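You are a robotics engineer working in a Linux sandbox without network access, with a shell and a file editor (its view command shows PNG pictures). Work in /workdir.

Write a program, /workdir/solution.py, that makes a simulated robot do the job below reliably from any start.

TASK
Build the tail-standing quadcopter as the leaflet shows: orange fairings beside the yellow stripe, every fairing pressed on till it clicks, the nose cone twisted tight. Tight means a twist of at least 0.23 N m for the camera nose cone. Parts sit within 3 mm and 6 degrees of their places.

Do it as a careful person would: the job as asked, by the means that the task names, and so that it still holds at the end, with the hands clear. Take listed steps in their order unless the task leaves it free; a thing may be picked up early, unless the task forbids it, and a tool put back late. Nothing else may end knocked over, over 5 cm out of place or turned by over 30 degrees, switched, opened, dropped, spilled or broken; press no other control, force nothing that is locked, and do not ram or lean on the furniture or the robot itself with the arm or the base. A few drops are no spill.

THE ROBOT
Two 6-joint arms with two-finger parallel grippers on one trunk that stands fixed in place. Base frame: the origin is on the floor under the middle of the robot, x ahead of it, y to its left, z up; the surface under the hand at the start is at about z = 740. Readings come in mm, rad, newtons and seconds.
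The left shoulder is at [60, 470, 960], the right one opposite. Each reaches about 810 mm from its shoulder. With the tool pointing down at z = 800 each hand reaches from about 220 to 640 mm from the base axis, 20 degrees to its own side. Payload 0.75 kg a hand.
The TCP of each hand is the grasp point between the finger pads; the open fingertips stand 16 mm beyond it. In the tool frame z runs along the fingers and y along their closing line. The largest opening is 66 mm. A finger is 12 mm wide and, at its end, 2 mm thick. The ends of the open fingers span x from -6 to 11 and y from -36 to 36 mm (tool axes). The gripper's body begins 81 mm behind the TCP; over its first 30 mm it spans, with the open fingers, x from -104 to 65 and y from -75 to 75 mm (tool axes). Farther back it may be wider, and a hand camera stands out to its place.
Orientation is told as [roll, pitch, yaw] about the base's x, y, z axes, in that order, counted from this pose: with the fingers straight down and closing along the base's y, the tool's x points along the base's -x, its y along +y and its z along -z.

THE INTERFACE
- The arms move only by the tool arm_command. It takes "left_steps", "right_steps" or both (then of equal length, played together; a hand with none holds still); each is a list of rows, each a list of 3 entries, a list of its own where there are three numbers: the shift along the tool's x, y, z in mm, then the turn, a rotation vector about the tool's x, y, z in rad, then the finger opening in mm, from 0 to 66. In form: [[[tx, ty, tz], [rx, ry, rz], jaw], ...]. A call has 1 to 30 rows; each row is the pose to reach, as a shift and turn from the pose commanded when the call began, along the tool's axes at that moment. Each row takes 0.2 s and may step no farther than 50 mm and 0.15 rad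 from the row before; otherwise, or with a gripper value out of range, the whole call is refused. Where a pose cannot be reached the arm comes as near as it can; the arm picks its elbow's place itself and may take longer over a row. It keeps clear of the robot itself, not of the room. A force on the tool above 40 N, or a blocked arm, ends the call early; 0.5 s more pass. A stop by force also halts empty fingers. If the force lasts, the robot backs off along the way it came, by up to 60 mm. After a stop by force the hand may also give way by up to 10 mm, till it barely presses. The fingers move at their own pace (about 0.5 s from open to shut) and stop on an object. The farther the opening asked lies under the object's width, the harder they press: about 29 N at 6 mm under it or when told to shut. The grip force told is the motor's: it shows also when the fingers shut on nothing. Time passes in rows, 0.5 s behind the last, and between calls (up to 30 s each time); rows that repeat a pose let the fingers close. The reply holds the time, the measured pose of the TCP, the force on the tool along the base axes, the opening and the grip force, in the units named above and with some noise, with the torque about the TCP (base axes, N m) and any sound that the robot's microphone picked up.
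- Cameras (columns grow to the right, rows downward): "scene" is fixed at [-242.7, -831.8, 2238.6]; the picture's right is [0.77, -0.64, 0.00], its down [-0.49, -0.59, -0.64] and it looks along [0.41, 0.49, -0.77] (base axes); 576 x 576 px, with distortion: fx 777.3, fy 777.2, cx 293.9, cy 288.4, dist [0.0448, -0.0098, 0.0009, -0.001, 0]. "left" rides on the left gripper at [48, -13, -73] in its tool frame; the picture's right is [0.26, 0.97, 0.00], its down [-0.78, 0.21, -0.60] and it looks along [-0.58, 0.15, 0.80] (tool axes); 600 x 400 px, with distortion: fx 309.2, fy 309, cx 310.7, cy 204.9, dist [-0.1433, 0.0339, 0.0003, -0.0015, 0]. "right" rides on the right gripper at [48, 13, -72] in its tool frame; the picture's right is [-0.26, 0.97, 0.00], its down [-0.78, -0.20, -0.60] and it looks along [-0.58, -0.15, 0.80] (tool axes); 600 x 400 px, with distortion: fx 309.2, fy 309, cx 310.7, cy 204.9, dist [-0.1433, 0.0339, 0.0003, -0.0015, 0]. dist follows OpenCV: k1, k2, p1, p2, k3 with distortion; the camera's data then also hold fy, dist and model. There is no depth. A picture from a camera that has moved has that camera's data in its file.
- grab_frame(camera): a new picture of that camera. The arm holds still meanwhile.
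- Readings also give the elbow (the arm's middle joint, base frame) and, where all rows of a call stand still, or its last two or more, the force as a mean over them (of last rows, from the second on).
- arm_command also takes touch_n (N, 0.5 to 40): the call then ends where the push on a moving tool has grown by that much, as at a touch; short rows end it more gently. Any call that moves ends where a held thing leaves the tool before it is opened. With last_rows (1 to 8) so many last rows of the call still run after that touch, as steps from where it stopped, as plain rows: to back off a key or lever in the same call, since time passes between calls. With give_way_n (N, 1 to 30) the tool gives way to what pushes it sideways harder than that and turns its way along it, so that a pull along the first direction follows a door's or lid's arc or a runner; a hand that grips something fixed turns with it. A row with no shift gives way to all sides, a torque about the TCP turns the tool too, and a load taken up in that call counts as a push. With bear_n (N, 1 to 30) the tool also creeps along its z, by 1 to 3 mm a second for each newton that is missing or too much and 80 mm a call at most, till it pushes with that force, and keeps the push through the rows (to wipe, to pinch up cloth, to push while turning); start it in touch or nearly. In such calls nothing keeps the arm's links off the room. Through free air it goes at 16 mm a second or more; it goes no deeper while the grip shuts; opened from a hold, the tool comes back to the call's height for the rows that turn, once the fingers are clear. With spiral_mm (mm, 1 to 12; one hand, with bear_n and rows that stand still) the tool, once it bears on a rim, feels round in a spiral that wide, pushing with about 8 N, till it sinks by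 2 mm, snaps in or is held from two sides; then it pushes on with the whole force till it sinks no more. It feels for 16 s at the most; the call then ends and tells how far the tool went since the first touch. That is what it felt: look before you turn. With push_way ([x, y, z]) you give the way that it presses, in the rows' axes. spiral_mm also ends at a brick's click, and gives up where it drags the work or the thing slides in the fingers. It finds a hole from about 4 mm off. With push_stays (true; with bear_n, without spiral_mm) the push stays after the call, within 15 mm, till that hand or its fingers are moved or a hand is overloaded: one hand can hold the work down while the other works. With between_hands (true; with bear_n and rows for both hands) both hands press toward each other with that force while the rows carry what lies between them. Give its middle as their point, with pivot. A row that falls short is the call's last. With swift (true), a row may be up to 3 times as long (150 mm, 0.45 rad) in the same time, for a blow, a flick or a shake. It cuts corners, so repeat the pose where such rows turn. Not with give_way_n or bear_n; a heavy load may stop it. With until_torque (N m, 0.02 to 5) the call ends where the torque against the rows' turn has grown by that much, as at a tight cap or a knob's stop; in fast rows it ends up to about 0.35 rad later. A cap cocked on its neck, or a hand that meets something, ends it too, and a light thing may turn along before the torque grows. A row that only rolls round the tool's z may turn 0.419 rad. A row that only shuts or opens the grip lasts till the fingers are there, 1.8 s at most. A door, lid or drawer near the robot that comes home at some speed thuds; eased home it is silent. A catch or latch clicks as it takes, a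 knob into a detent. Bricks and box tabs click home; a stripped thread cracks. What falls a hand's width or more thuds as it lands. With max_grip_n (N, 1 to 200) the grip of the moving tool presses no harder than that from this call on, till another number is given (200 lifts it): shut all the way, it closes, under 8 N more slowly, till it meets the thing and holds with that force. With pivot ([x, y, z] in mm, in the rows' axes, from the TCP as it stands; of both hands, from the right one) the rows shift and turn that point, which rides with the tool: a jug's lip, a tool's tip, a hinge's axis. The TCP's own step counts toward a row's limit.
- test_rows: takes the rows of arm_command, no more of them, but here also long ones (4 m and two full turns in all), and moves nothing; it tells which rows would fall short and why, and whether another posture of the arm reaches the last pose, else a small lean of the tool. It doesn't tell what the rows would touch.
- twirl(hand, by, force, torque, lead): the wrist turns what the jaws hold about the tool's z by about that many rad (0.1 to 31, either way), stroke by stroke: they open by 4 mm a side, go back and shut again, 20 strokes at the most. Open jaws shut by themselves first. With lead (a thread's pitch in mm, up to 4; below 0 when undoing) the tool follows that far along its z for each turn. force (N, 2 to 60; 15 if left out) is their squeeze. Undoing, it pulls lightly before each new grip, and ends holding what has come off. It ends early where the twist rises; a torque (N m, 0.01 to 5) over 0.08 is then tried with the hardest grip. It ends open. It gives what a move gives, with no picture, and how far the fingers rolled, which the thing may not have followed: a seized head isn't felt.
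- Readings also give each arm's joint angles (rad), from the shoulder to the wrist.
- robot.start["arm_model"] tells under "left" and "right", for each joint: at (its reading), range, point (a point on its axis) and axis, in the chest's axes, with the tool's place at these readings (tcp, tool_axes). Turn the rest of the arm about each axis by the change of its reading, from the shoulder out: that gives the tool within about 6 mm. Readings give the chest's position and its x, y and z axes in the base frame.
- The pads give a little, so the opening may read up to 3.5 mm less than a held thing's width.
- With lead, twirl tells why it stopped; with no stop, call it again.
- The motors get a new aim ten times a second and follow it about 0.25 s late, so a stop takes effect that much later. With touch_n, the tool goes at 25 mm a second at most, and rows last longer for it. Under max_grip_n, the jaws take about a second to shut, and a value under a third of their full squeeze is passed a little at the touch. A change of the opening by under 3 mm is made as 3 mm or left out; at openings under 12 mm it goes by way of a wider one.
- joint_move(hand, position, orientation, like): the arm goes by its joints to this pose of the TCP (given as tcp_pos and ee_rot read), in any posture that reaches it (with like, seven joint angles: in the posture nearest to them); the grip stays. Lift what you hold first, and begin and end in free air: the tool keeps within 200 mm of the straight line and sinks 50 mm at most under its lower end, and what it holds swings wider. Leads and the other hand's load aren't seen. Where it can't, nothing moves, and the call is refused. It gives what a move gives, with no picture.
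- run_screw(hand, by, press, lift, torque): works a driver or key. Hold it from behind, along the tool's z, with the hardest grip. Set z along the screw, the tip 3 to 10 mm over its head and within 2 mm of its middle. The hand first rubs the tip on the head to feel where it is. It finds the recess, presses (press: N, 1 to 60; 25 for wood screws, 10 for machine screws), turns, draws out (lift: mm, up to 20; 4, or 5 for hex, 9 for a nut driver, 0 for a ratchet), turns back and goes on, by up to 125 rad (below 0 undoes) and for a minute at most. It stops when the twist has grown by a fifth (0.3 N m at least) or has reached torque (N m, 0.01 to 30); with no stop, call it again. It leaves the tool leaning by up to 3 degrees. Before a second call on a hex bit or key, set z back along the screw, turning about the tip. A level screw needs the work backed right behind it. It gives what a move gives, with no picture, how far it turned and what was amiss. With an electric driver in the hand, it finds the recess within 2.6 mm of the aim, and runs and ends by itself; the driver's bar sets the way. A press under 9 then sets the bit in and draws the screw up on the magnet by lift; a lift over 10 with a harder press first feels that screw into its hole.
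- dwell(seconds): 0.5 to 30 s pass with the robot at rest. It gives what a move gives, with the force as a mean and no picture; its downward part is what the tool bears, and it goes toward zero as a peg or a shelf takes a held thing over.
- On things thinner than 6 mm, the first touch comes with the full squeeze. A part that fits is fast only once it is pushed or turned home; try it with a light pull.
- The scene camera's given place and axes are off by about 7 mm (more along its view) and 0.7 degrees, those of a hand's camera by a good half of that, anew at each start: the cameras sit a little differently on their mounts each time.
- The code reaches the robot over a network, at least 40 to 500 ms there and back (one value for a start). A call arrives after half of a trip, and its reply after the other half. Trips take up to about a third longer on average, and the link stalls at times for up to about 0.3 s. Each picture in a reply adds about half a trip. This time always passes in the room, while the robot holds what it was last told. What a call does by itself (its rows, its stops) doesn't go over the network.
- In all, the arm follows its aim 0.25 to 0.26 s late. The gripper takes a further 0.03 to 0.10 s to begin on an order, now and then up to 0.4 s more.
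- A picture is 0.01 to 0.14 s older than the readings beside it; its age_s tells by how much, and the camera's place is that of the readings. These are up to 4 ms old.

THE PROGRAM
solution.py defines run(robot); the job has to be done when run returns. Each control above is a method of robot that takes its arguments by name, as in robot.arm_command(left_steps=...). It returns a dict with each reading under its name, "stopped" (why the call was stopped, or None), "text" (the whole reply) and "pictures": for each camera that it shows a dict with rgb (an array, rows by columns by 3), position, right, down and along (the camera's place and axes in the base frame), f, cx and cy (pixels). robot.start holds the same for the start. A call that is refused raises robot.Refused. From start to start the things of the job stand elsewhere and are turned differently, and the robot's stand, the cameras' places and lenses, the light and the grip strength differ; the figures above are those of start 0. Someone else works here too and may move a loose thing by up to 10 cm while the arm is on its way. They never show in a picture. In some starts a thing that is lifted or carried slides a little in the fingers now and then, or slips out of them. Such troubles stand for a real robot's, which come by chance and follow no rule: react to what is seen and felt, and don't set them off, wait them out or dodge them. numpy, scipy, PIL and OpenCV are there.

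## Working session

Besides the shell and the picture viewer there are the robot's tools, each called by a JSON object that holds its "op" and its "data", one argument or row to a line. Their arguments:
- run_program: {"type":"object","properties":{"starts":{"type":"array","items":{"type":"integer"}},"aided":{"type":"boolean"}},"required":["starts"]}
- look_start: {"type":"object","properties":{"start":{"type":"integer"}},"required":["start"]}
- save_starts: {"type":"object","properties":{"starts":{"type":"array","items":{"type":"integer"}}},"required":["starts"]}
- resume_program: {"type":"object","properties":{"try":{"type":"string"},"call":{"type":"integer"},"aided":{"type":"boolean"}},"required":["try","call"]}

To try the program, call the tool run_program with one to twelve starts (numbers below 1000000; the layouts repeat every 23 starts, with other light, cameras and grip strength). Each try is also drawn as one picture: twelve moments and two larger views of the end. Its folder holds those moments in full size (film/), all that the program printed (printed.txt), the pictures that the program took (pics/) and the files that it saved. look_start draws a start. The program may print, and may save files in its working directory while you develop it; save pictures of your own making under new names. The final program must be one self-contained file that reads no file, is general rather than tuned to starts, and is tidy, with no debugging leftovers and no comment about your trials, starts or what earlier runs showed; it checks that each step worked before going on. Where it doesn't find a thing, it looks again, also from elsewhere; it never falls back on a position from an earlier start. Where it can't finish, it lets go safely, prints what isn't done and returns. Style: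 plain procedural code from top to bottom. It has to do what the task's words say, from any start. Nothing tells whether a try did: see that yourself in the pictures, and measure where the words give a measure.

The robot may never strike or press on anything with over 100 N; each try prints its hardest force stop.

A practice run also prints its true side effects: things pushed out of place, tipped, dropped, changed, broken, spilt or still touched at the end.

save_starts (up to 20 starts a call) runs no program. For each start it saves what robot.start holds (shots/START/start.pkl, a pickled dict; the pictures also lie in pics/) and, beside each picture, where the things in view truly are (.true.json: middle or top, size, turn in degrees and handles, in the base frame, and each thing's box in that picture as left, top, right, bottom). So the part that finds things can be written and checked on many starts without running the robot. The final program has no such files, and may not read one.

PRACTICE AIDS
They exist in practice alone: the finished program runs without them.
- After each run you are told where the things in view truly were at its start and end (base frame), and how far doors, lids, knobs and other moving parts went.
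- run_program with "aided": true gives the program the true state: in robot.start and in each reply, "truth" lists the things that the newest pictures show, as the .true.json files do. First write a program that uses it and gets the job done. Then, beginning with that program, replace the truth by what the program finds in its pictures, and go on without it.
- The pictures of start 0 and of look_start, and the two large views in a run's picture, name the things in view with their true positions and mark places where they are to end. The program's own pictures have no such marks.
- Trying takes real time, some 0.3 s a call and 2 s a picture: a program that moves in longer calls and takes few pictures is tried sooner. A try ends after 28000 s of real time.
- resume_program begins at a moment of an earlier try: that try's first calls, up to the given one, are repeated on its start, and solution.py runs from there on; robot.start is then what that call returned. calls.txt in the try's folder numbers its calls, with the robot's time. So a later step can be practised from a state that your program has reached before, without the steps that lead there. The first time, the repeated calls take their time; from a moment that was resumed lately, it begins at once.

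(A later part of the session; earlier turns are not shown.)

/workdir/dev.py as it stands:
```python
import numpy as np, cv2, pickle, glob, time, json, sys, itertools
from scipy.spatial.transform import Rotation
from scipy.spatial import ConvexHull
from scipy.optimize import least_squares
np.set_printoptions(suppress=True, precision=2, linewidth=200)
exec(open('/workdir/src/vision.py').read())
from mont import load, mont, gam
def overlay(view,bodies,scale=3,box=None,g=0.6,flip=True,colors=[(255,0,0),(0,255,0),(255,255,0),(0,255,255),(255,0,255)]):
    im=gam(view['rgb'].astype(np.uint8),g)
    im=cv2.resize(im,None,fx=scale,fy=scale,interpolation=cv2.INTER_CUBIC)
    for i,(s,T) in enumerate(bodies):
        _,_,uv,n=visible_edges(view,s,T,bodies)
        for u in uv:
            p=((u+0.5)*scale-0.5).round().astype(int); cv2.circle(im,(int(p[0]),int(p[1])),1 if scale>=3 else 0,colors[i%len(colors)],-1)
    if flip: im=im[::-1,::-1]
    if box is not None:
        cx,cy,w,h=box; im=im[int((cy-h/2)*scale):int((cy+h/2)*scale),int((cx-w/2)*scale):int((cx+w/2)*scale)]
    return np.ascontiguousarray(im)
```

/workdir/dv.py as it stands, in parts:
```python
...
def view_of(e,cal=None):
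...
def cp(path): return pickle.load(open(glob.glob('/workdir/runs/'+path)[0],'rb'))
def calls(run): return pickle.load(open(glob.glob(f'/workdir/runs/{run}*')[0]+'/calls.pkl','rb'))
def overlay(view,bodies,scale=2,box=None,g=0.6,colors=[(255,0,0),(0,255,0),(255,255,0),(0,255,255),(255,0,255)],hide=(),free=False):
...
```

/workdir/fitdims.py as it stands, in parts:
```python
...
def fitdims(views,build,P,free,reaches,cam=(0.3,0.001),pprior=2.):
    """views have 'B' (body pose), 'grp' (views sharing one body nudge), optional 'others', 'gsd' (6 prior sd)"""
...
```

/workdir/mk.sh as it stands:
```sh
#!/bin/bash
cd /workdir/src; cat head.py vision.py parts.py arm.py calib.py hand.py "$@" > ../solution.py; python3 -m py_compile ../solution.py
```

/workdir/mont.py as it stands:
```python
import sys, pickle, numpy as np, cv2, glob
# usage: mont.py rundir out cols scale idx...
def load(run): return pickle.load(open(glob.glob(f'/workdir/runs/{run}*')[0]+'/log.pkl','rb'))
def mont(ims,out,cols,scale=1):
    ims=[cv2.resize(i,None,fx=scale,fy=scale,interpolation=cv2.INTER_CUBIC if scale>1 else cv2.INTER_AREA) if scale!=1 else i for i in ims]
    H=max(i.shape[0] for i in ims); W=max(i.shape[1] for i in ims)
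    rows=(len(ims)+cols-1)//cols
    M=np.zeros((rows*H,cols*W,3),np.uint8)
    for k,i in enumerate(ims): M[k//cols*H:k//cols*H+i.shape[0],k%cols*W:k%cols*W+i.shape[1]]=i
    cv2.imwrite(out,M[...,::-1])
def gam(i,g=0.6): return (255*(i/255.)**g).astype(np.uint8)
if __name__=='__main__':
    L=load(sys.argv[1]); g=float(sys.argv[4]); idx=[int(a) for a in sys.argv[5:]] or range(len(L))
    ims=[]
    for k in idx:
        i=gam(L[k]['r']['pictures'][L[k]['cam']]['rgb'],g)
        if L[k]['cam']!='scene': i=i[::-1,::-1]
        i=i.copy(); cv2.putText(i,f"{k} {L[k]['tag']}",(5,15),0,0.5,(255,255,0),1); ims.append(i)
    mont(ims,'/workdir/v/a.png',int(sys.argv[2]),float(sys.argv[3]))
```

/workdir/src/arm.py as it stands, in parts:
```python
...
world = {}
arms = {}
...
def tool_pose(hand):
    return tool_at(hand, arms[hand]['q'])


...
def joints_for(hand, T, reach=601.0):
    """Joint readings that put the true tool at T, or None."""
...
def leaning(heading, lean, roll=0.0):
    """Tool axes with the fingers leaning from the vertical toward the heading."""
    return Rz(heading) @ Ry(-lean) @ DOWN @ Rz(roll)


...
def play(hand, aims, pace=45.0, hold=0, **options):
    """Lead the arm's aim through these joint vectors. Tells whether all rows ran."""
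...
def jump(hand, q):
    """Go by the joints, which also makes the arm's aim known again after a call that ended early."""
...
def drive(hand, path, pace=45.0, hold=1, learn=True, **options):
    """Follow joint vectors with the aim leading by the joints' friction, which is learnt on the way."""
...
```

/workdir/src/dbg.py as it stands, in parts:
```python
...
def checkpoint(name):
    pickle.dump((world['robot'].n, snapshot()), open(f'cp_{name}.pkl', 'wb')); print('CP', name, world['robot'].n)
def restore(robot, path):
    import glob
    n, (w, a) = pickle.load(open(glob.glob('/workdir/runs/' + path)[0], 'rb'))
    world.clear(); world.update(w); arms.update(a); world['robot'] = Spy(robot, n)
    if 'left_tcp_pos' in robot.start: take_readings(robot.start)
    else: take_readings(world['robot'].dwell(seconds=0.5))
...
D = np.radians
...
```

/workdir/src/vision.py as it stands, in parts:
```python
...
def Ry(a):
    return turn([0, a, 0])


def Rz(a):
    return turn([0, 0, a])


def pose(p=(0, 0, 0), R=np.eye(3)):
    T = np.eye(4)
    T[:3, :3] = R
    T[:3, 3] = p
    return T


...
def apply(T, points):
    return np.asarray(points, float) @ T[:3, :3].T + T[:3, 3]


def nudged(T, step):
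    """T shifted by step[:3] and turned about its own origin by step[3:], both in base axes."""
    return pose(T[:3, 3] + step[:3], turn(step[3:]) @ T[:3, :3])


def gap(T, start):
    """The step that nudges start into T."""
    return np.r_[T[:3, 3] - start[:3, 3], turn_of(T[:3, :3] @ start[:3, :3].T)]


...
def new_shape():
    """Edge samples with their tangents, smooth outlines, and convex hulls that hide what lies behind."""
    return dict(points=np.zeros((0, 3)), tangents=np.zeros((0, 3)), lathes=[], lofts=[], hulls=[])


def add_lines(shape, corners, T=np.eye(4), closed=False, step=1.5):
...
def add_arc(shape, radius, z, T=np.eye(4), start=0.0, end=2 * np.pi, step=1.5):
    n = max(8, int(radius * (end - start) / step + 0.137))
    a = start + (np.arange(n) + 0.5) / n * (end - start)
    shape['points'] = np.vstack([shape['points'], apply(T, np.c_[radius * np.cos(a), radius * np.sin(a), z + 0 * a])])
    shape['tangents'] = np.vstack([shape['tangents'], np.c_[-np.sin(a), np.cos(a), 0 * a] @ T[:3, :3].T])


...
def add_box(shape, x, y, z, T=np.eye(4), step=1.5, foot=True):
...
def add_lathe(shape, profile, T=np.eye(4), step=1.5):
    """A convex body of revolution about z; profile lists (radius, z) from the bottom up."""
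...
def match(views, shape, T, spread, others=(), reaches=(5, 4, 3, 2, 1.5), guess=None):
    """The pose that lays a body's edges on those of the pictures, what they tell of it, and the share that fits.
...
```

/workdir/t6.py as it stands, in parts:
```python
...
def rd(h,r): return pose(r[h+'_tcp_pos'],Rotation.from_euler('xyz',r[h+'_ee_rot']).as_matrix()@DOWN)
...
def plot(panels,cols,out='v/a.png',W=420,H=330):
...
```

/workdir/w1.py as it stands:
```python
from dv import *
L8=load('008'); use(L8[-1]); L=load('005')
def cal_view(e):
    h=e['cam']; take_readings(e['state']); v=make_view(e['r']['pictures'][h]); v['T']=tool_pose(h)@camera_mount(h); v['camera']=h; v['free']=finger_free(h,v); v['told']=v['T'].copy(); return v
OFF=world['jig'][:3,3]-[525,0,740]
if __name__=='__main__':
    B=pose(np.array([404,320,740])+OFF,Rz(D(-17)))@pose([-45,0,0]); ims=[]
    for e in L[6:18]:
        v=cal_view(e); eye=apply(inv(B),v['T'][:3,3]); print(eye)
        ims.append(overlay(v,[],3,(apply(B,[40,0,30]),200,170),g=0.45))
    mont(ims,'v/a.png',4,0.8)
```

{"op": "resume_program", "data": {
  "try": "008_start0",
  "call": 37,
  "aided": true
}}

```text
start 0: the program ran to its end; ended at 125 s after 43 calls; force stops 0; side effects: none; picture: runs/009_start0/film.png
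truly, at the start (base frame, mm): wing middle [564.0, 131.0, 772.0], turned 19.0 degrees; wing motor middle [451.0, -175.0, 771.0], turned -38.0 degrees; wing middle [473.0, 229.0, 772.0], turned -7.0 degrees; wing motor middle [418.0, -218.0, 771.0], turned -38.0 degrees; wing middle [404.0, 320.0, 772.0], turned -17.0 degrees; wing motor middle [385.0, -260.0, 771.0], turned -38.0 degrees; wing middle [532.0, 406.0, 772.0], turned -8.0 degrees; wing motor middle [352.0, -303.0, 771.0], turned -38.0 degrees; blue battery middle [682.0, -196.0, 777.0], turned -67.0 degrees; white fairing middle [612.0, -233.0, 761.0], turned 1.0 degrees; white fairing middle [625.0, -387.0, 761.0], turned -30.0 degrees; orange fairing middle [551.0, -174.0, 761.0], turned 14.0 degrees; orange fairing middle [546.0, -271.0, 761.0], turned 6.0 degrees; camera nose cone middle [686.0, -299.0, 778.0], turned -77.0 degrees; motor stand middle [402.0, -239.0, 759.0], turned -128.0 degrees; striped fuselage middle [525.0, 0.0, 812.0], turned -90.0 degrees
truly, at the end (base frame, mm): wing middle [570.0, -44.0, 838.0], turned -45.0 degrees; wing motor middle [451.0, -175.0, 771.0], turned -38.0 degrees; wing middle [473.0, 229.0, 772.0], turned -7.0 degrees; wing motor middle [418.0, -218.0, 771.0], turned -38.0 degrees; wing middle [404.0, 320.0, 772.0], turned -17.0 degrees; wing motor middle [385.0, -260.0, 771.0], turned -38.0 degrees; wing middle [532.0, 406.0, 772.0], turned -8.0 degrees; wing motor middle [352.0, -303.0, 771.0], turned -38.0 degrees; blue battery middle [682.0, -196.0, 777.0], turned -67.0 degrees; white fairing middle [612.0, -233.0, 761.0], turned 1.0 degrees; white fairing middle [625.0, -387.0, 761.0], turned -30.0 degrees; orange fairing middle [551.0, -174.0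, 761.0], turned 14.0 degrees; orange fairing middle [546.0, -271.0, 761.0], turned 6.0 degrees; camera nose cone middle [686.0, -299.0, 778.0], turned -77.0 degrees; striped fuselage middle [525.0, 0.0, 812.0], turned -90.0 degrees; motor stand middle [402.0, -239.0, 759.0], turned -128.0 degrees
[ 1.01  0.63  0.2   0.    0.   -0.01] 0.7210317509058481
[-1.6 -0.8 -0.2] [-0.   0.4 -0.1] F [ 2.4 -2.1  1.8] w 36.0 g 0 lag [-2.  1.  8. 10. -1. -7.]
[-1.8 -0.1 -0.3] [0.2 0.4 0.1] F [-5.7  6.5  3.9] w 11.4 g 30 lag [-2. -0.  9. 10. -6. -7.]
F [ 0.   0.6 -6.4] w 11.4 g 29 lag [ -1. -30.   6.   7.  -9.   1.]
[0] [-0.61  0.28  0.23] [ 1.06 -0.22 -0.06] 0.77 153
[1] [0.15 1.01 0.05] [ 0.88 -0.27 -0.43] 0.80 238
[2] [-0.16 -0.06  0.11] [ 0.68 -0.16 -0.07] 0.73 249
[3] [-0.1  -3.5  -0.02] [ 0.45 -0.42  2.93] 0.85 267
[0, 3] [-0.24  0.32  0.22] [ 1.03 -0.32 -0.14] 0.74 385
[0, 1, 2, 3] [-0.19  0.31  0.24] [ 0.98 -0.24 -0.24] 0.76 877
CP hover 63
[-3.   0.3  2. ] [0.  0.8 0.1] F [-0.1 -2.   4. ] w 11.4 g 29 lag [ 5.  7.  1. -2. -6.  3.]
[-1.  -0.2 -0. ] [-0.2  0.6  0.1] F [-14.3  13.5  -1.2] w 11.4 g 28 lag [ -0.  -2.   4.   1. -13.   3.]
[-0.2 -0.6  0.9] [-0.2  0.4  0.1] F [ 13.6 -13.   -0.9] w 11.4 g 29 lag [ -0. -34.  15.   3. -11.   2.]
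[-1.2 -0.5  2. ] [-0.3  0.3  0.2] F [ 17.3 -16.4  -0.1] w 11.4 g 29 lag [ -0. -32.  11.   2.  -4.   3.]
[-1.6  0.   0.9] [0.  0.8 0.1] F [-13.8  13.5  -1.1] w 11.4 g 28 lag [  0.  -6.  11.  -2. -17.   3.]
[-1.3 -0.1 -1. ] [-0.1  0.5  0.1] F [ 7.4 -7.8 -3.2] w 11.4 g 29 lag [ -0. -33.  23.   0. -20.   2.]
[-0.1  0.6 -2.2] [0.1 0.2 0.1] F [ 2.3 -0.7  3.5] w 11.4 g 29 lag [ -0.  -6.  27.  -3. -18.   3.]
[-0.5  0.7 -7.6] [0.1 0.2 0.1] F [ 1.8 -1.4  3.2] w 11.4 g 29 lag [ -0.  -2.  21.  -3. -16.   3.]
[ -0.6   0.8 -17.3] [0.1 0.3 0.2] F [ 3.  -2.3  2.1] w 11.4 g 29 lag [ -0.  -5.  21.  -4. -15.   4.]
[{'name': 'wing', 'centre': [570.0, -44.0, 838.0], 'size': [90.0, 33.0, 64.0], 'yaw': -45.0, 'tilt': 0, 'foot_top_z': [806.0, 870.0]}, {'name': 'wing', 'centre': [473.0, 229.0, 772.0], 'size': [90.0, 33.0, 64.0], 'yaw': -7.0, 'tilt': 0, 'foot_top_z': [740.0, 804.0]}, {'name': 'wing', 'centre': [404.0, 320.0, 772.0], 'size': [90.0, 33.0, 64.0], 'yaw': -17.0, 'tilt': 0, 'foot_top_z': [740.0, 804.0]}, {'name': 'wing', 'centre': [532.0, 406.0, 772.0], 'size': [90.0, 33.0, 64.0], 'yaw': -8.0, 'tilt': 0, 'foot_top_z': [740.0, 804.0]}]
```

```bash
cd /workdir
python3 mont.py 009 4 0.75 0.55 1 2 3 4 5 6 7 8 10 12 13 14
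```

```text
(no output)
```

View /workdir/v/a.png

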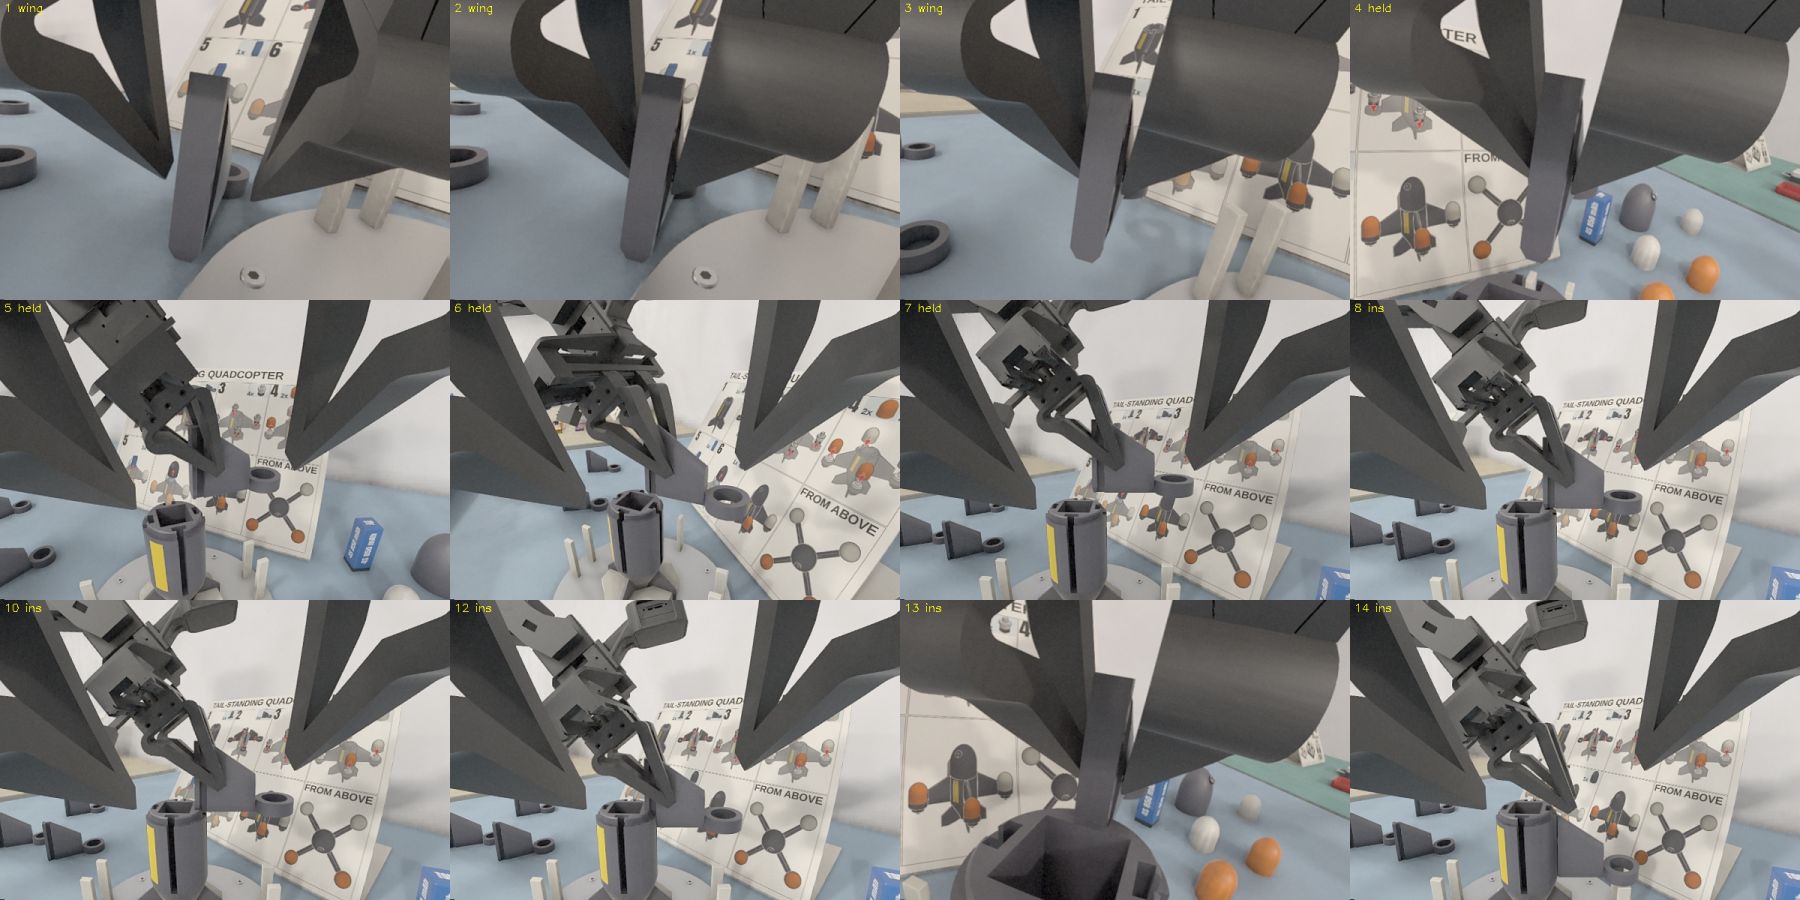

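```bash
cd /workdir && cat > m1.py <<'EOF'
from w1 import *
ims=[]
for k in range(22,31):
    v=cal_view(L[k]); c={22:(418,-218,775),23:(418,-218,775),24:(418,-218,775),25:(418,-218,775),26:(546,-271,761),27:(546,-271,761),28:(686,-299,778),29:(686,-299,778),30:(682,-196,777)}[k]
    print(k,v['T'][:3,3]-c)
    ims.append(overlay(v,[],3,(np.array(c)+OFF,200,170),g=0.7))
mont(ims,'v/a.png',3)
EOF
python3 m1.py
```

```text
22 [-40.08 -12.21 145.88]
23 [-88.74  25.68 108.48]
24 [-127.78   61.56   50.82]
25 [-157.17  -20.43   79.16]
26 [-50.31   0.35 129.84]
27 [-117.33   -3.57   64.96]
28 [-121.85    1.05  109.92]
29 [-149.54   20.07   41.81]
30 [-113.59  -36.15   94.56]
```

View /workdir/v/a.png

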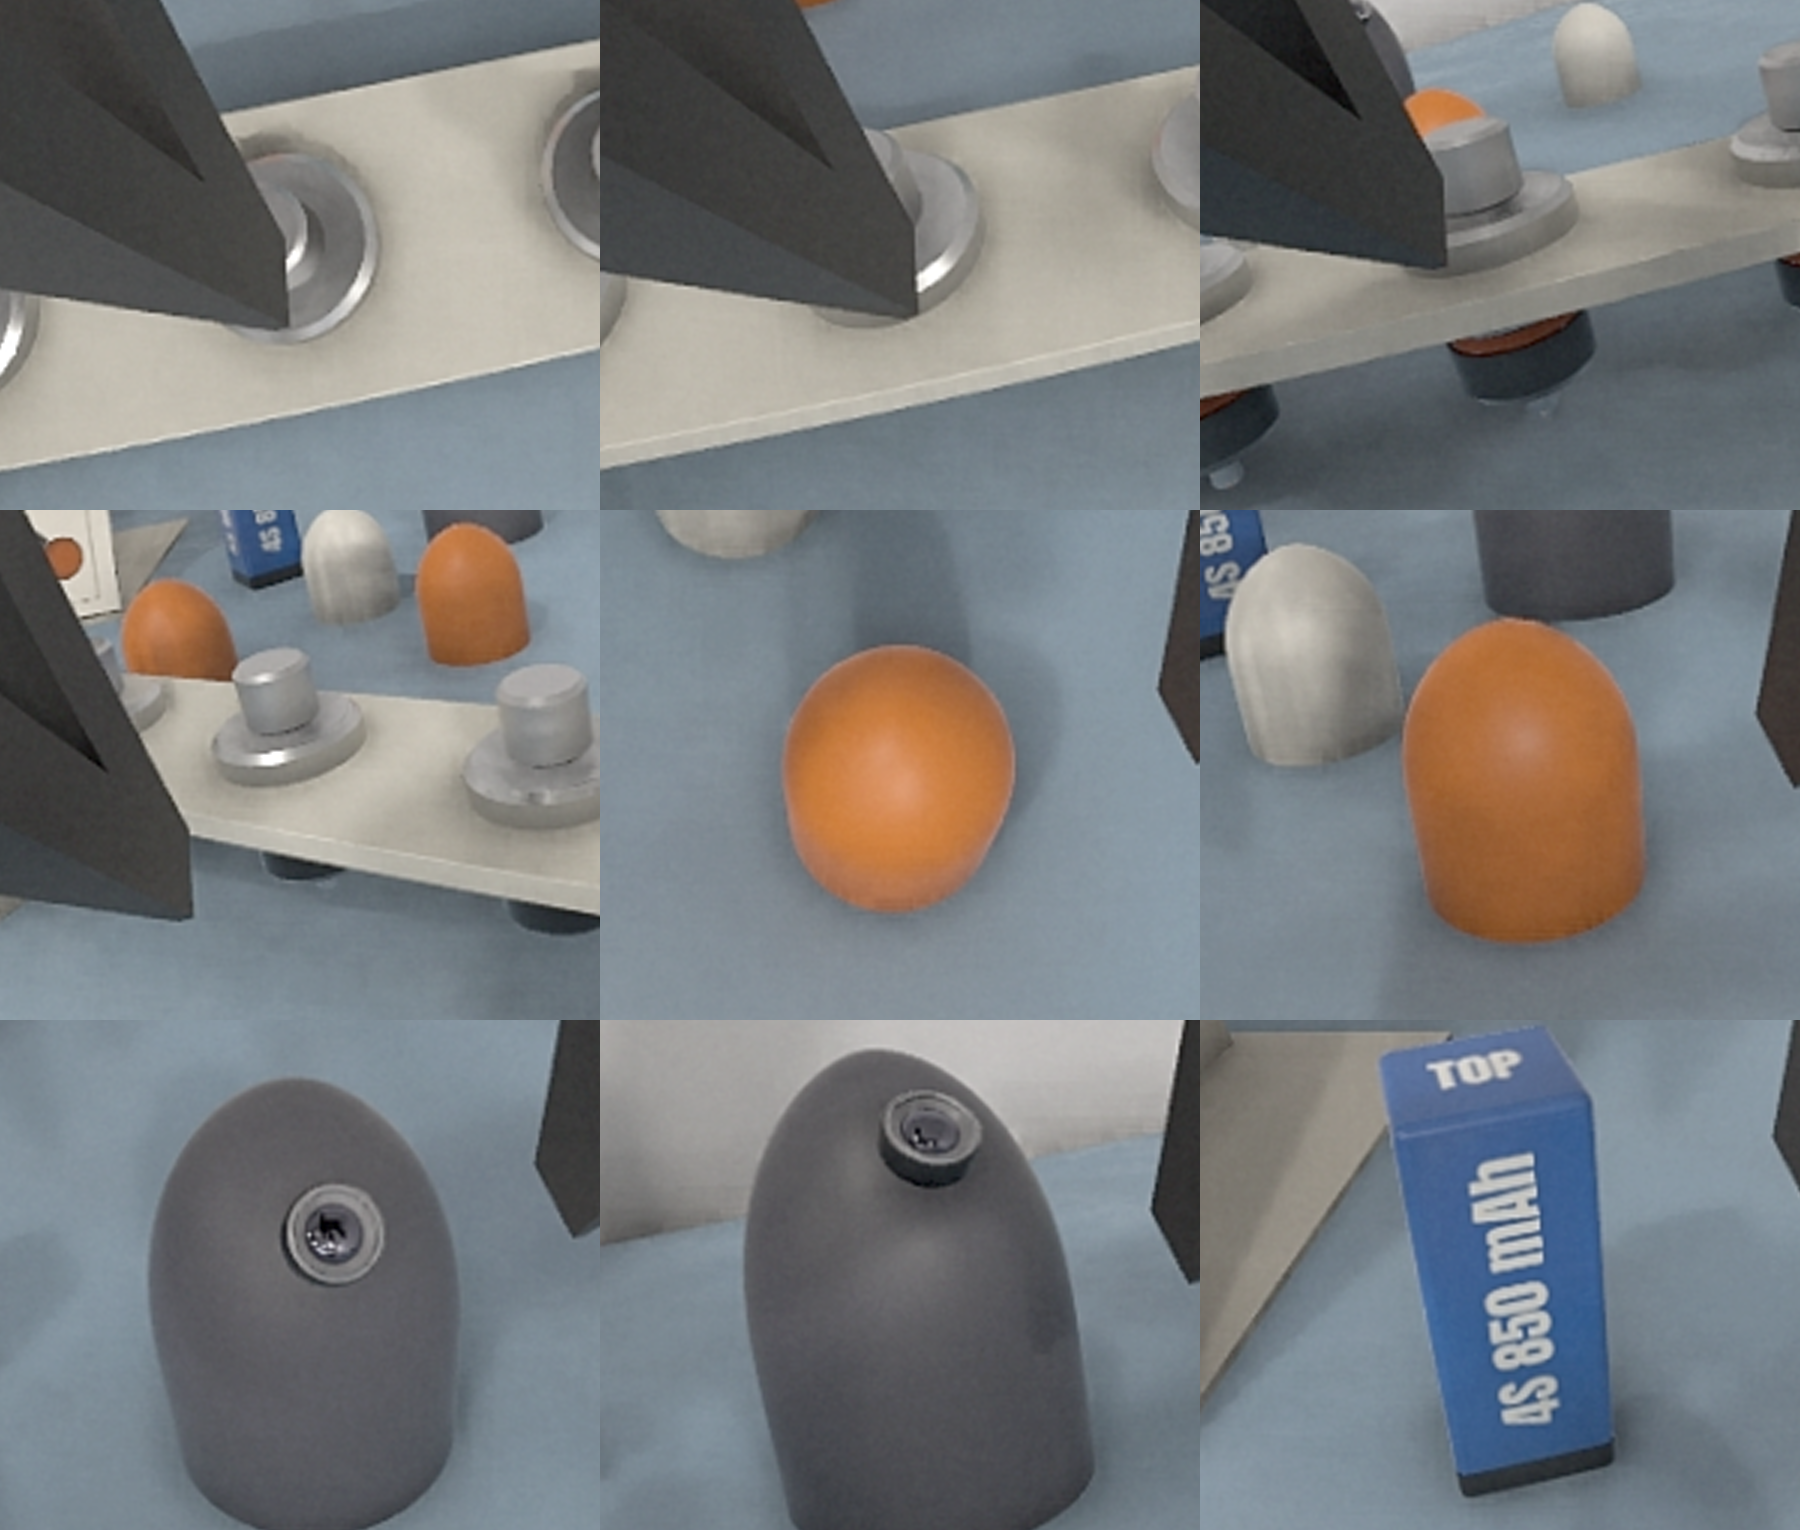

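```bash
cd /workdir && cat > m2.py <<'EOF'
from w1 import *
from fitdims import fitdims
def bullet(R,h,H,e,n=14):
    t=np.linspace(0,np.pi/2,n); return [(R,0)]+[(max(R*np.cos(a)**e,0.01),h+(H-h)*np.sin(a)) for a in t[:-1]]+[(0.01,H)]
def fairing(p):
    s=new_shape(); add_lathe(s,bullet(p['R'],p['h'],p['H'],p['ae'])); add_arc(s,p['R'],0); return s
def cone(p):
    s=new_shape(); add_lathe(s,bullet(p['R'],p['h'],p['H'],p['ae'])); add_arc(s,p['R'],0)
    T=pose((-p['lx'],0,p['lz']),Ry(-p['at'])); add_arc(s,p['lr'],0,T); add_arc(s,p['li'],0,T); add_lathe(s,[(p['lr'],-4),(p['lr'],0)],T); return s
def battery(p):
    s=new_shape(); w=p['w']/2; add_box(s,(-w,w),(-w,w),(0,p['H'])); add_lines(s,[(-w,-w,p['b']),(w,-w,p['b']),(w,w,p['b']),(-w,w,p['b'])],closed=True); return s
def motor(p):
    s=new_shape(); add_lathe(s,[(p['R'],0),(p['R'],p['h']-p['c']),(p['R']-p['c'],p['h'])]); add_lathe(s,[(p['r'],p['h']),(p['r'],p['H']-p['c2']),(p['r']-p['c2'],p['H'])])
    add_arc(s,p['R'],0); add_arc(s,p['R'],p['h']-p['c']); add_arc(s,p['r'],p['h']); add_arc(s,p['r'],p['H']-p['c2']); return s
def go(build,P,items,free,box):
    V=[]
    for g,(c,yaw,ks) in enumerate(items):
        B=pose(np.array(c)+OFF,Rz(D(yaw))); vs=[cal_view(L[k]) for k in ks]
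        m=match(vs,build(P),B,np.diag([2,2,0.3,.002,.002,.05])**2,reaches=(6,5,4,3,2))
        for v in vs: v['B']=m['T']; v['grp']=g; v['gsd']=[3,3,0.2,0.002,0.002,0.1]
        V+=vs
    fitdims(V,build,P,free,[(4,1),(3,1),(3,1),(2,1),(2,1),(1.5,1),(1.5,1),(1.5,1)])
    return [overlay(v,[(build(P),v['B'])],3,(apply(v['B'],[0,0,box]),150,170),g=0.7) for v in V]
if __name__=='__main__':
    ims=[]
    P=dict(R=17.5,h=20,H=42,ae=1.0); ims+=go(fairing,P,[((546,-271,740),0,[26,27,25]),((551,-174,740),0,[25]),((612,-233,740),0,[26,27])],list(P),20)[:3]
    P=dict(R=28,h=34,H=76,ae=1.0,lx=21,lz=63,at=1.0,lr=7,li=5); ims+=go(cone,P,[((686,-299,740),13,[28,29,26,27])],list(P),40)[:3]
    P=dict(w=27.6,H=74,b=6); ims+=go(battery,P,[((682,-196,740),-67,[30,26,29])],list(P),37)[:2]
    P=dict(R=14,h=5,c=0.8,r=6.7,H=18,c2=0.8); ims+=go(motor,P,[((385,-260,778),0,[22,23,24,25]),((418,-218,778),0,[22,25]),((352,-303,778),0,[22,23,25])],['R','h','r','H'],8)[:4]
    mont(ims,'v/a.png',4)
EOF
python3 m2.py
```

```text
[0.96 0.06 0.85 0.44 0.89 0.76]
R=17.57, h=19.68?, H=41.87?, ae=1.11
[0.87 0.89 0.91 0.94]
R=27.71, h=30.74?, H=76.15, ae=1.09, lx=19.87?, lz=62.35, at=1.19, lr=7.72, li=4.73
[0.91 1.   0.29]
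w=27.25, H=73.24, b=6.17
[0.61 0.62 0.69 0.67 0.72 0.7  0.67 0.74 0.58]
R=14.20, h=5.37, c=0.80, r=6.98, H=17.76, c2=0.80
```

View /workdir/v/a.png

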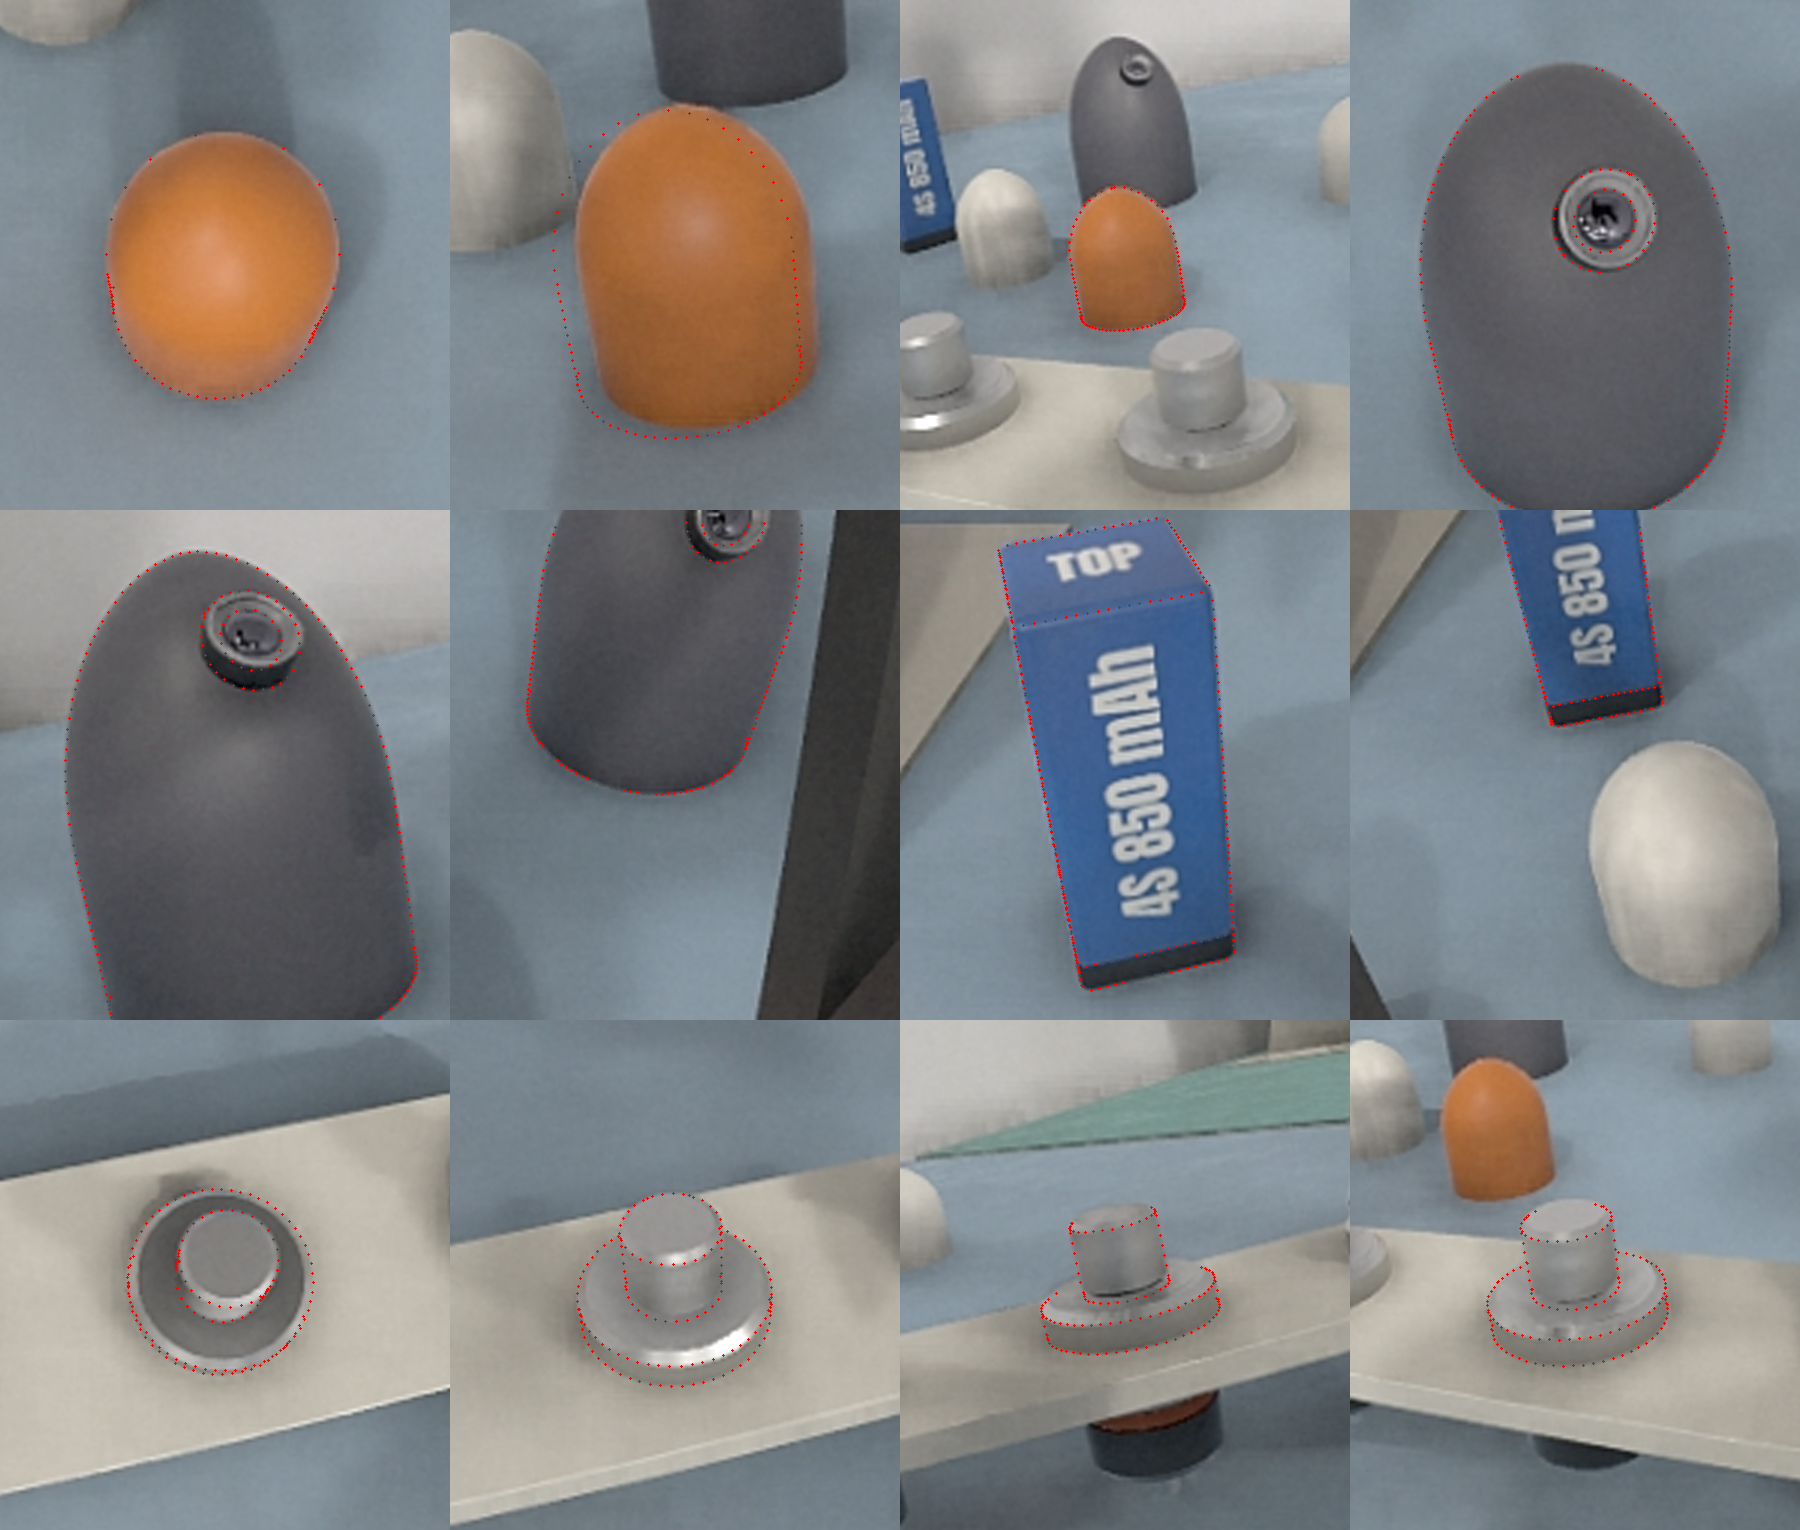

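```bash
cd /workdir && cat > s1.py <<'EOF'
import t6
from t6 import *
ML=pickle.load(open('runs/007_start0/mlog.pkl','rb')); h='left'; P=[]
for j in range(6):
    M=[m for m in ML if m.get('tag')==j]
    qc=np.array([joints_for(h,m['cmd'],605.8) for m in M]); q=np.array([joints_for(h,rd(h,m['r']),605.8) for m in M]); q0=joints_for(h,pose([480, 45, 950], leaning(-45, 40)))
    n=np.arange(len(M))
    P.append((f'ramp j{j}: cmd, q0..2',[(n,(qc[:,j]-q0[j])*1000,1)]+[(n,(q[:,k]-q0[k])*1000,1) for k in range(3)]))
    P.append((f'ramp j{j}: cmd, q3..5',[(n,(qc[:,j]-q0[j])*1000,1)]+[(n,(q[:,k]-q0[k])*1000,1) for k in range(3,6)]))
plot(P,4)
EOF
python3 s1.py
```

```text
(no output)
```

View /workdir/v/a.png

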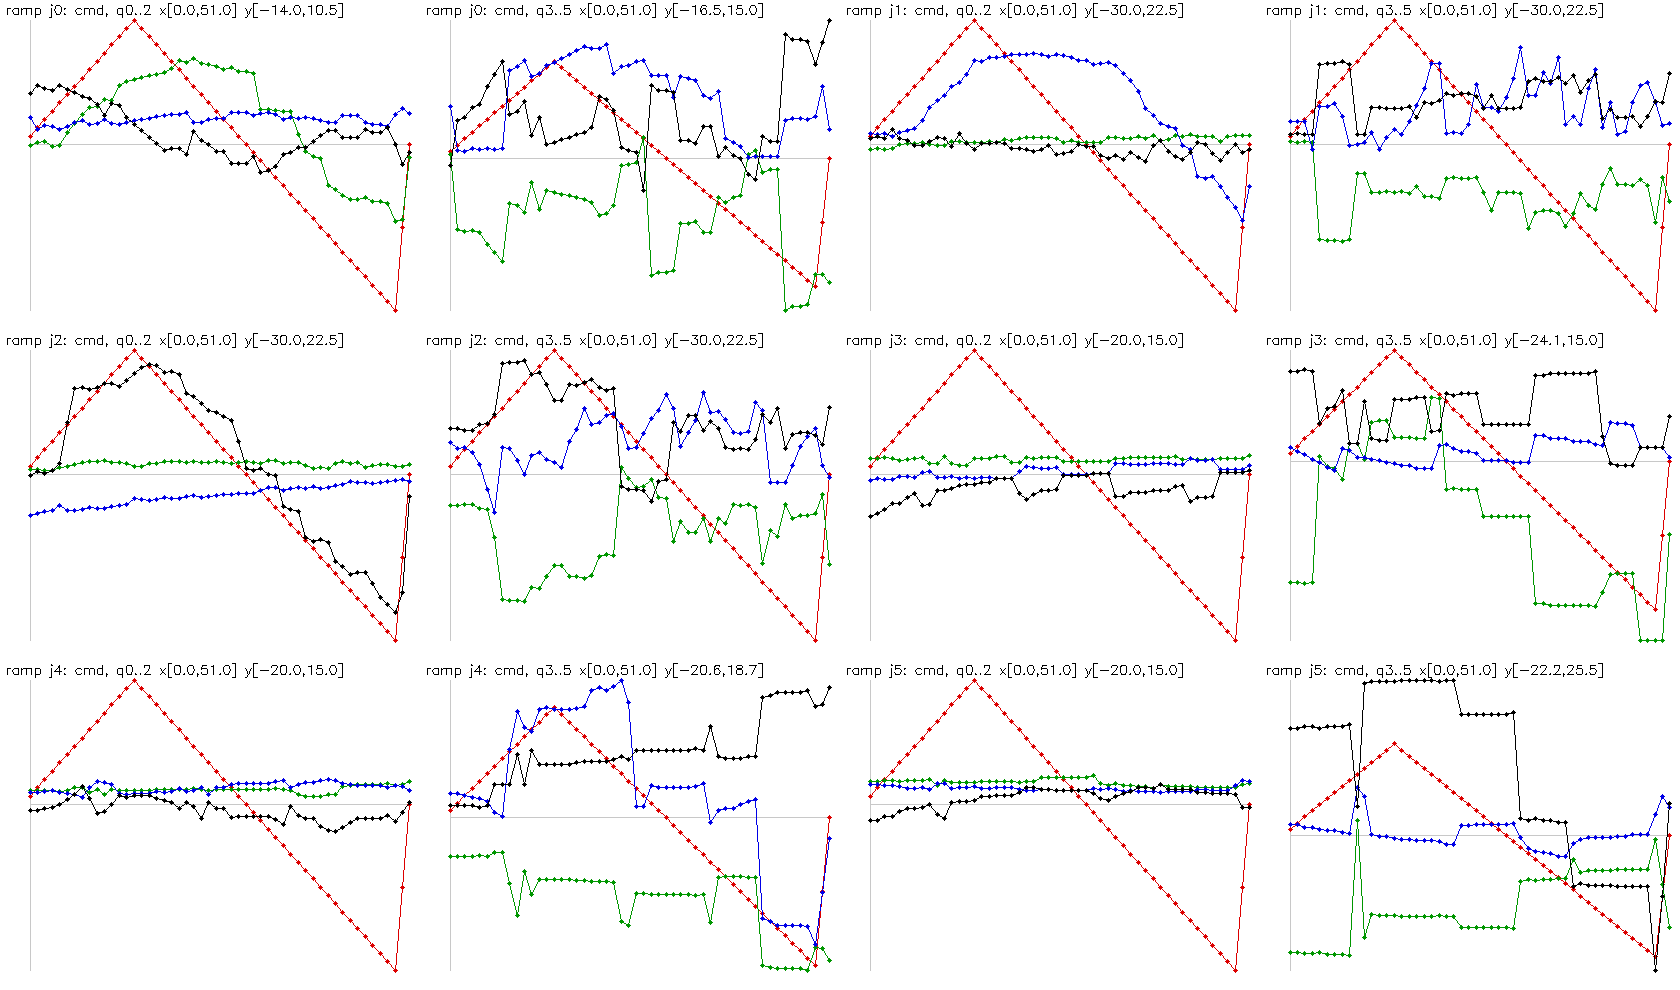

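```bash
cd /workdir && cat > src/e10.py <<'EOF'
def up(T, d): return nudged(T, np.array([0, 0, d, 0, 0, 0.]))
@guarded
def run(robot):
    restore(robot, '008_start0/cp_cal.pkl')
    h = 'right'; T = pose([520, -20, 930], leaning(0.78, D(40))); drive(h, [joints_for(h, T)])
    rng = np.random.default_rng(0)
    def trial(name, f, n=10, dz=5, jitter=0):
        E = []; Q = []; t0 = world['reply']['clock']
        for k in range(n):
            G = nudged(T, np.r_[rng.normal(0, jitter, 3), 0, 0, 0]); a, b = joints_for(h, up(G, dz)), joints_for(h, G)
            f(a, b); E.append(gap(tool_pose(h), G)); Q.append((b - arms[h]['q']) * 1000)
        E = np.array(E)[1:]; Q = np.array(Q)[1:]
        print(name, 'mean', E[:, :3].mean(0), 'sd', E[:, :3].std(0), 'lag', Q.mean(0).round(0), 'sd', Q.std(0).round(1), 'dt %.1f' % ((world['reply']['clock'] - t0) / n))
    trial('rows', lambda a, b: (play(h, [a]), play(h, [b])), dz=15)
    trial('rows jit', lambda a, b: (play(h, [a]), play(h, [b])), dz=15, jitter=2)
    trial('rows hold', lambda a, b: (play(h, [a]), play(h, [b], hold=4)), dz=15, jitter=2)
    trial('rows slow', lambda a, b: (play(h, [a]), play(h, [b], pace=1.5)), dz=15, jitter=2)
    trial('jump', lambda a, b: (jump(h, a), jump(h, b)), dz=15, jitter=2)
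    trial('touch', lambda a, b: (play(h, [a]), play(h, [b], touch_n=30)), dz=15, jitter=2)
    trial('swift', lambda a, b: (play(h, [a]), play(h, [b], swift=True)), dz=15, jitter=2)
    trial('big', lambda a, b: (play(h, [a]), play(h, [b])), dz=40, jitter=2)
EOF
./mk.sh dbg.py e10.py
```

```text
(no output)
```

{"op": "resume_program", "data": {
  "try": "008_start0",
  "call": 37,
  "aided": true
}}

```text
start 0: the program ran to its end; ended at 239 s after 161 calls; force stops 0; side effects: none; picture: runs/010_start0/film.png
truly, at the start (base frame, mm): wing middle [564.0, 131.0, 772.0], turned 19.0 degrees; wing motor middle [451.0, -175.0, 771.0], turned -38.0 degrees; wing middle [473.0, 229.0, 772.0], turned -7.0 degrees; wing motor middle [418.0, -218.0, 771.0], turned -38.0 degrees; wing middle [404.0, 320.0, 772.0], turned -17.0 degrees; wing motor middle [385.0, -260.0, 771.0], turned -38.0 degrees; wing middle [532.0, 406.0, 772.0], turned -8.0 degrees; wing motor middle [352.0, -303.0, 771.0], turned -38.0 degrees; blue battery middle [682.0, -196.0, 777.0], turned -67.0 degrees; white fairing middle [612.0, -233.0, 761.0], turned 1.0 degrees; white fairing middle [625.0, -387.0, 761.0], turned -30.0 degrees; orange fairing middle [551.0, -174.0, 761.0], turned 14.0 degrees; orange fairing middle [546.0, -271.0, 761.0], turned 6.0 degrees; camera nose cone middle [686.0, -299.0, 778.0], turned -77.0 degrees; motor stand middle [402.0, -239.0, 759.0], turned -128.0 degrees; striped fuselage middle [525.0, 0.0, 812.0], turned -90.0 degrees
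truly, at the end (base frame, mm): wing middle [564.0, 131.0, 772.0], turned 19.0 degrees; wing motor middle [451.0, -175.0, 771.0], turned -38.0 degrees; wing middle [473.0, 229.0, 772.0], turned -7.0 degrees; wing motor middle [418.0, -218.0, 771.0], turned -38.0 degrees; wing middle [404.0, 320.0, 772.0], turned -17.0 degrees; wing motor middle [385.0, -260.0, 771.0], turned -38.0 degrees; wing middle [532.0, 406.0, 772.0], turned -8.0 degrees; wing motor middle [352.0, -303.0, 771.0], turned -38.0 degrees; blue battery middle [682.0, -196.0, 777.0], turned -67.0 degrees; white fairing middle [612.0, -233.0, 761.0], turned 1.0 degrees; white fairing middle [625.0, -387.0, 761.0], turned -30.0 degrees; orange fairing middle [551.0, -174.0, 761.0], turned 14.0 degrees; orange fairing middle [546.0, -271.0, 761.0], turned 6.0 degrees; camera nose cone middle [686.0, -299.0, 778.0], turned -77.0 degrees; striped fuselage middle [525.0, 0.0, 812.0], turned -90.0 degrees; leaflet middle [769.0, 76.0, 873.0], turned -92.0 degrees
rows mean [0.83 1.02 4.54] sd [0.27 0.46 0.84] lag [ -2.  -0.  17.   8. -17.  -4.] sd [0.1 0.8 1.9 2.7 1.  0.4] dt 1.5
rows jit mean [1.03 0.38 1.07] sd [1.46 1.38 3.71] lag [  0.  -5.  15.   4. -15.   0.] sd [3.3 6.5 3.1 1.6 1.7 4.6] dt 1.5
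rows hold mean [0.93 0.22 1.05] sd [1.4  1.38 3.51] lag [  0.  -4.  13.   4. -14.   1.] sd [3.2 5.7 2.  1.3 1.8 3.6] dt 2.3
rows slow mean [-0.06  0.89  0.24] sd [1.12 1.48 3.55] lag [ -2.  -4.  11.   4. -12.  -2.] sd [2.8 5.3 2.6 1.7 2.3 3.1] dt 3.5
jump mean [ -1.61  -1.64 -13.04] sd [1.19 1.61 4.13] lag [  0. -17.  -4.  -0.  -4.   2.] sd [3.3 6.4 1.8 1.4 1.2 3.9] dt 1.6
touch mean [ -2.42  -0.86 -11.73] sd [1.09 1.36 3.35] lag [ -2. -14.  -5.   1.  -4.   0.] sd [2.8 5.2 1.7 1.2 1.4 3.4] dt 1.9
swift mean [ -1.85  -1.67 -11.92] sd [1.72 1.5  3.56] lag [ -0. -14.  -6.   0.  -4.   1.] sd [3.7 6.  2.2 1.9 1.1 5.2] dt 1.5
big mean [-2.13 -0.95 -6.75] sd [1.28 1.74 0.4 ] lag [ -2.  -7.  -2.   2. -10.  -3.] sd [3.4 1.8 3.9 1.1 3.  4.1] dt 1.5
```

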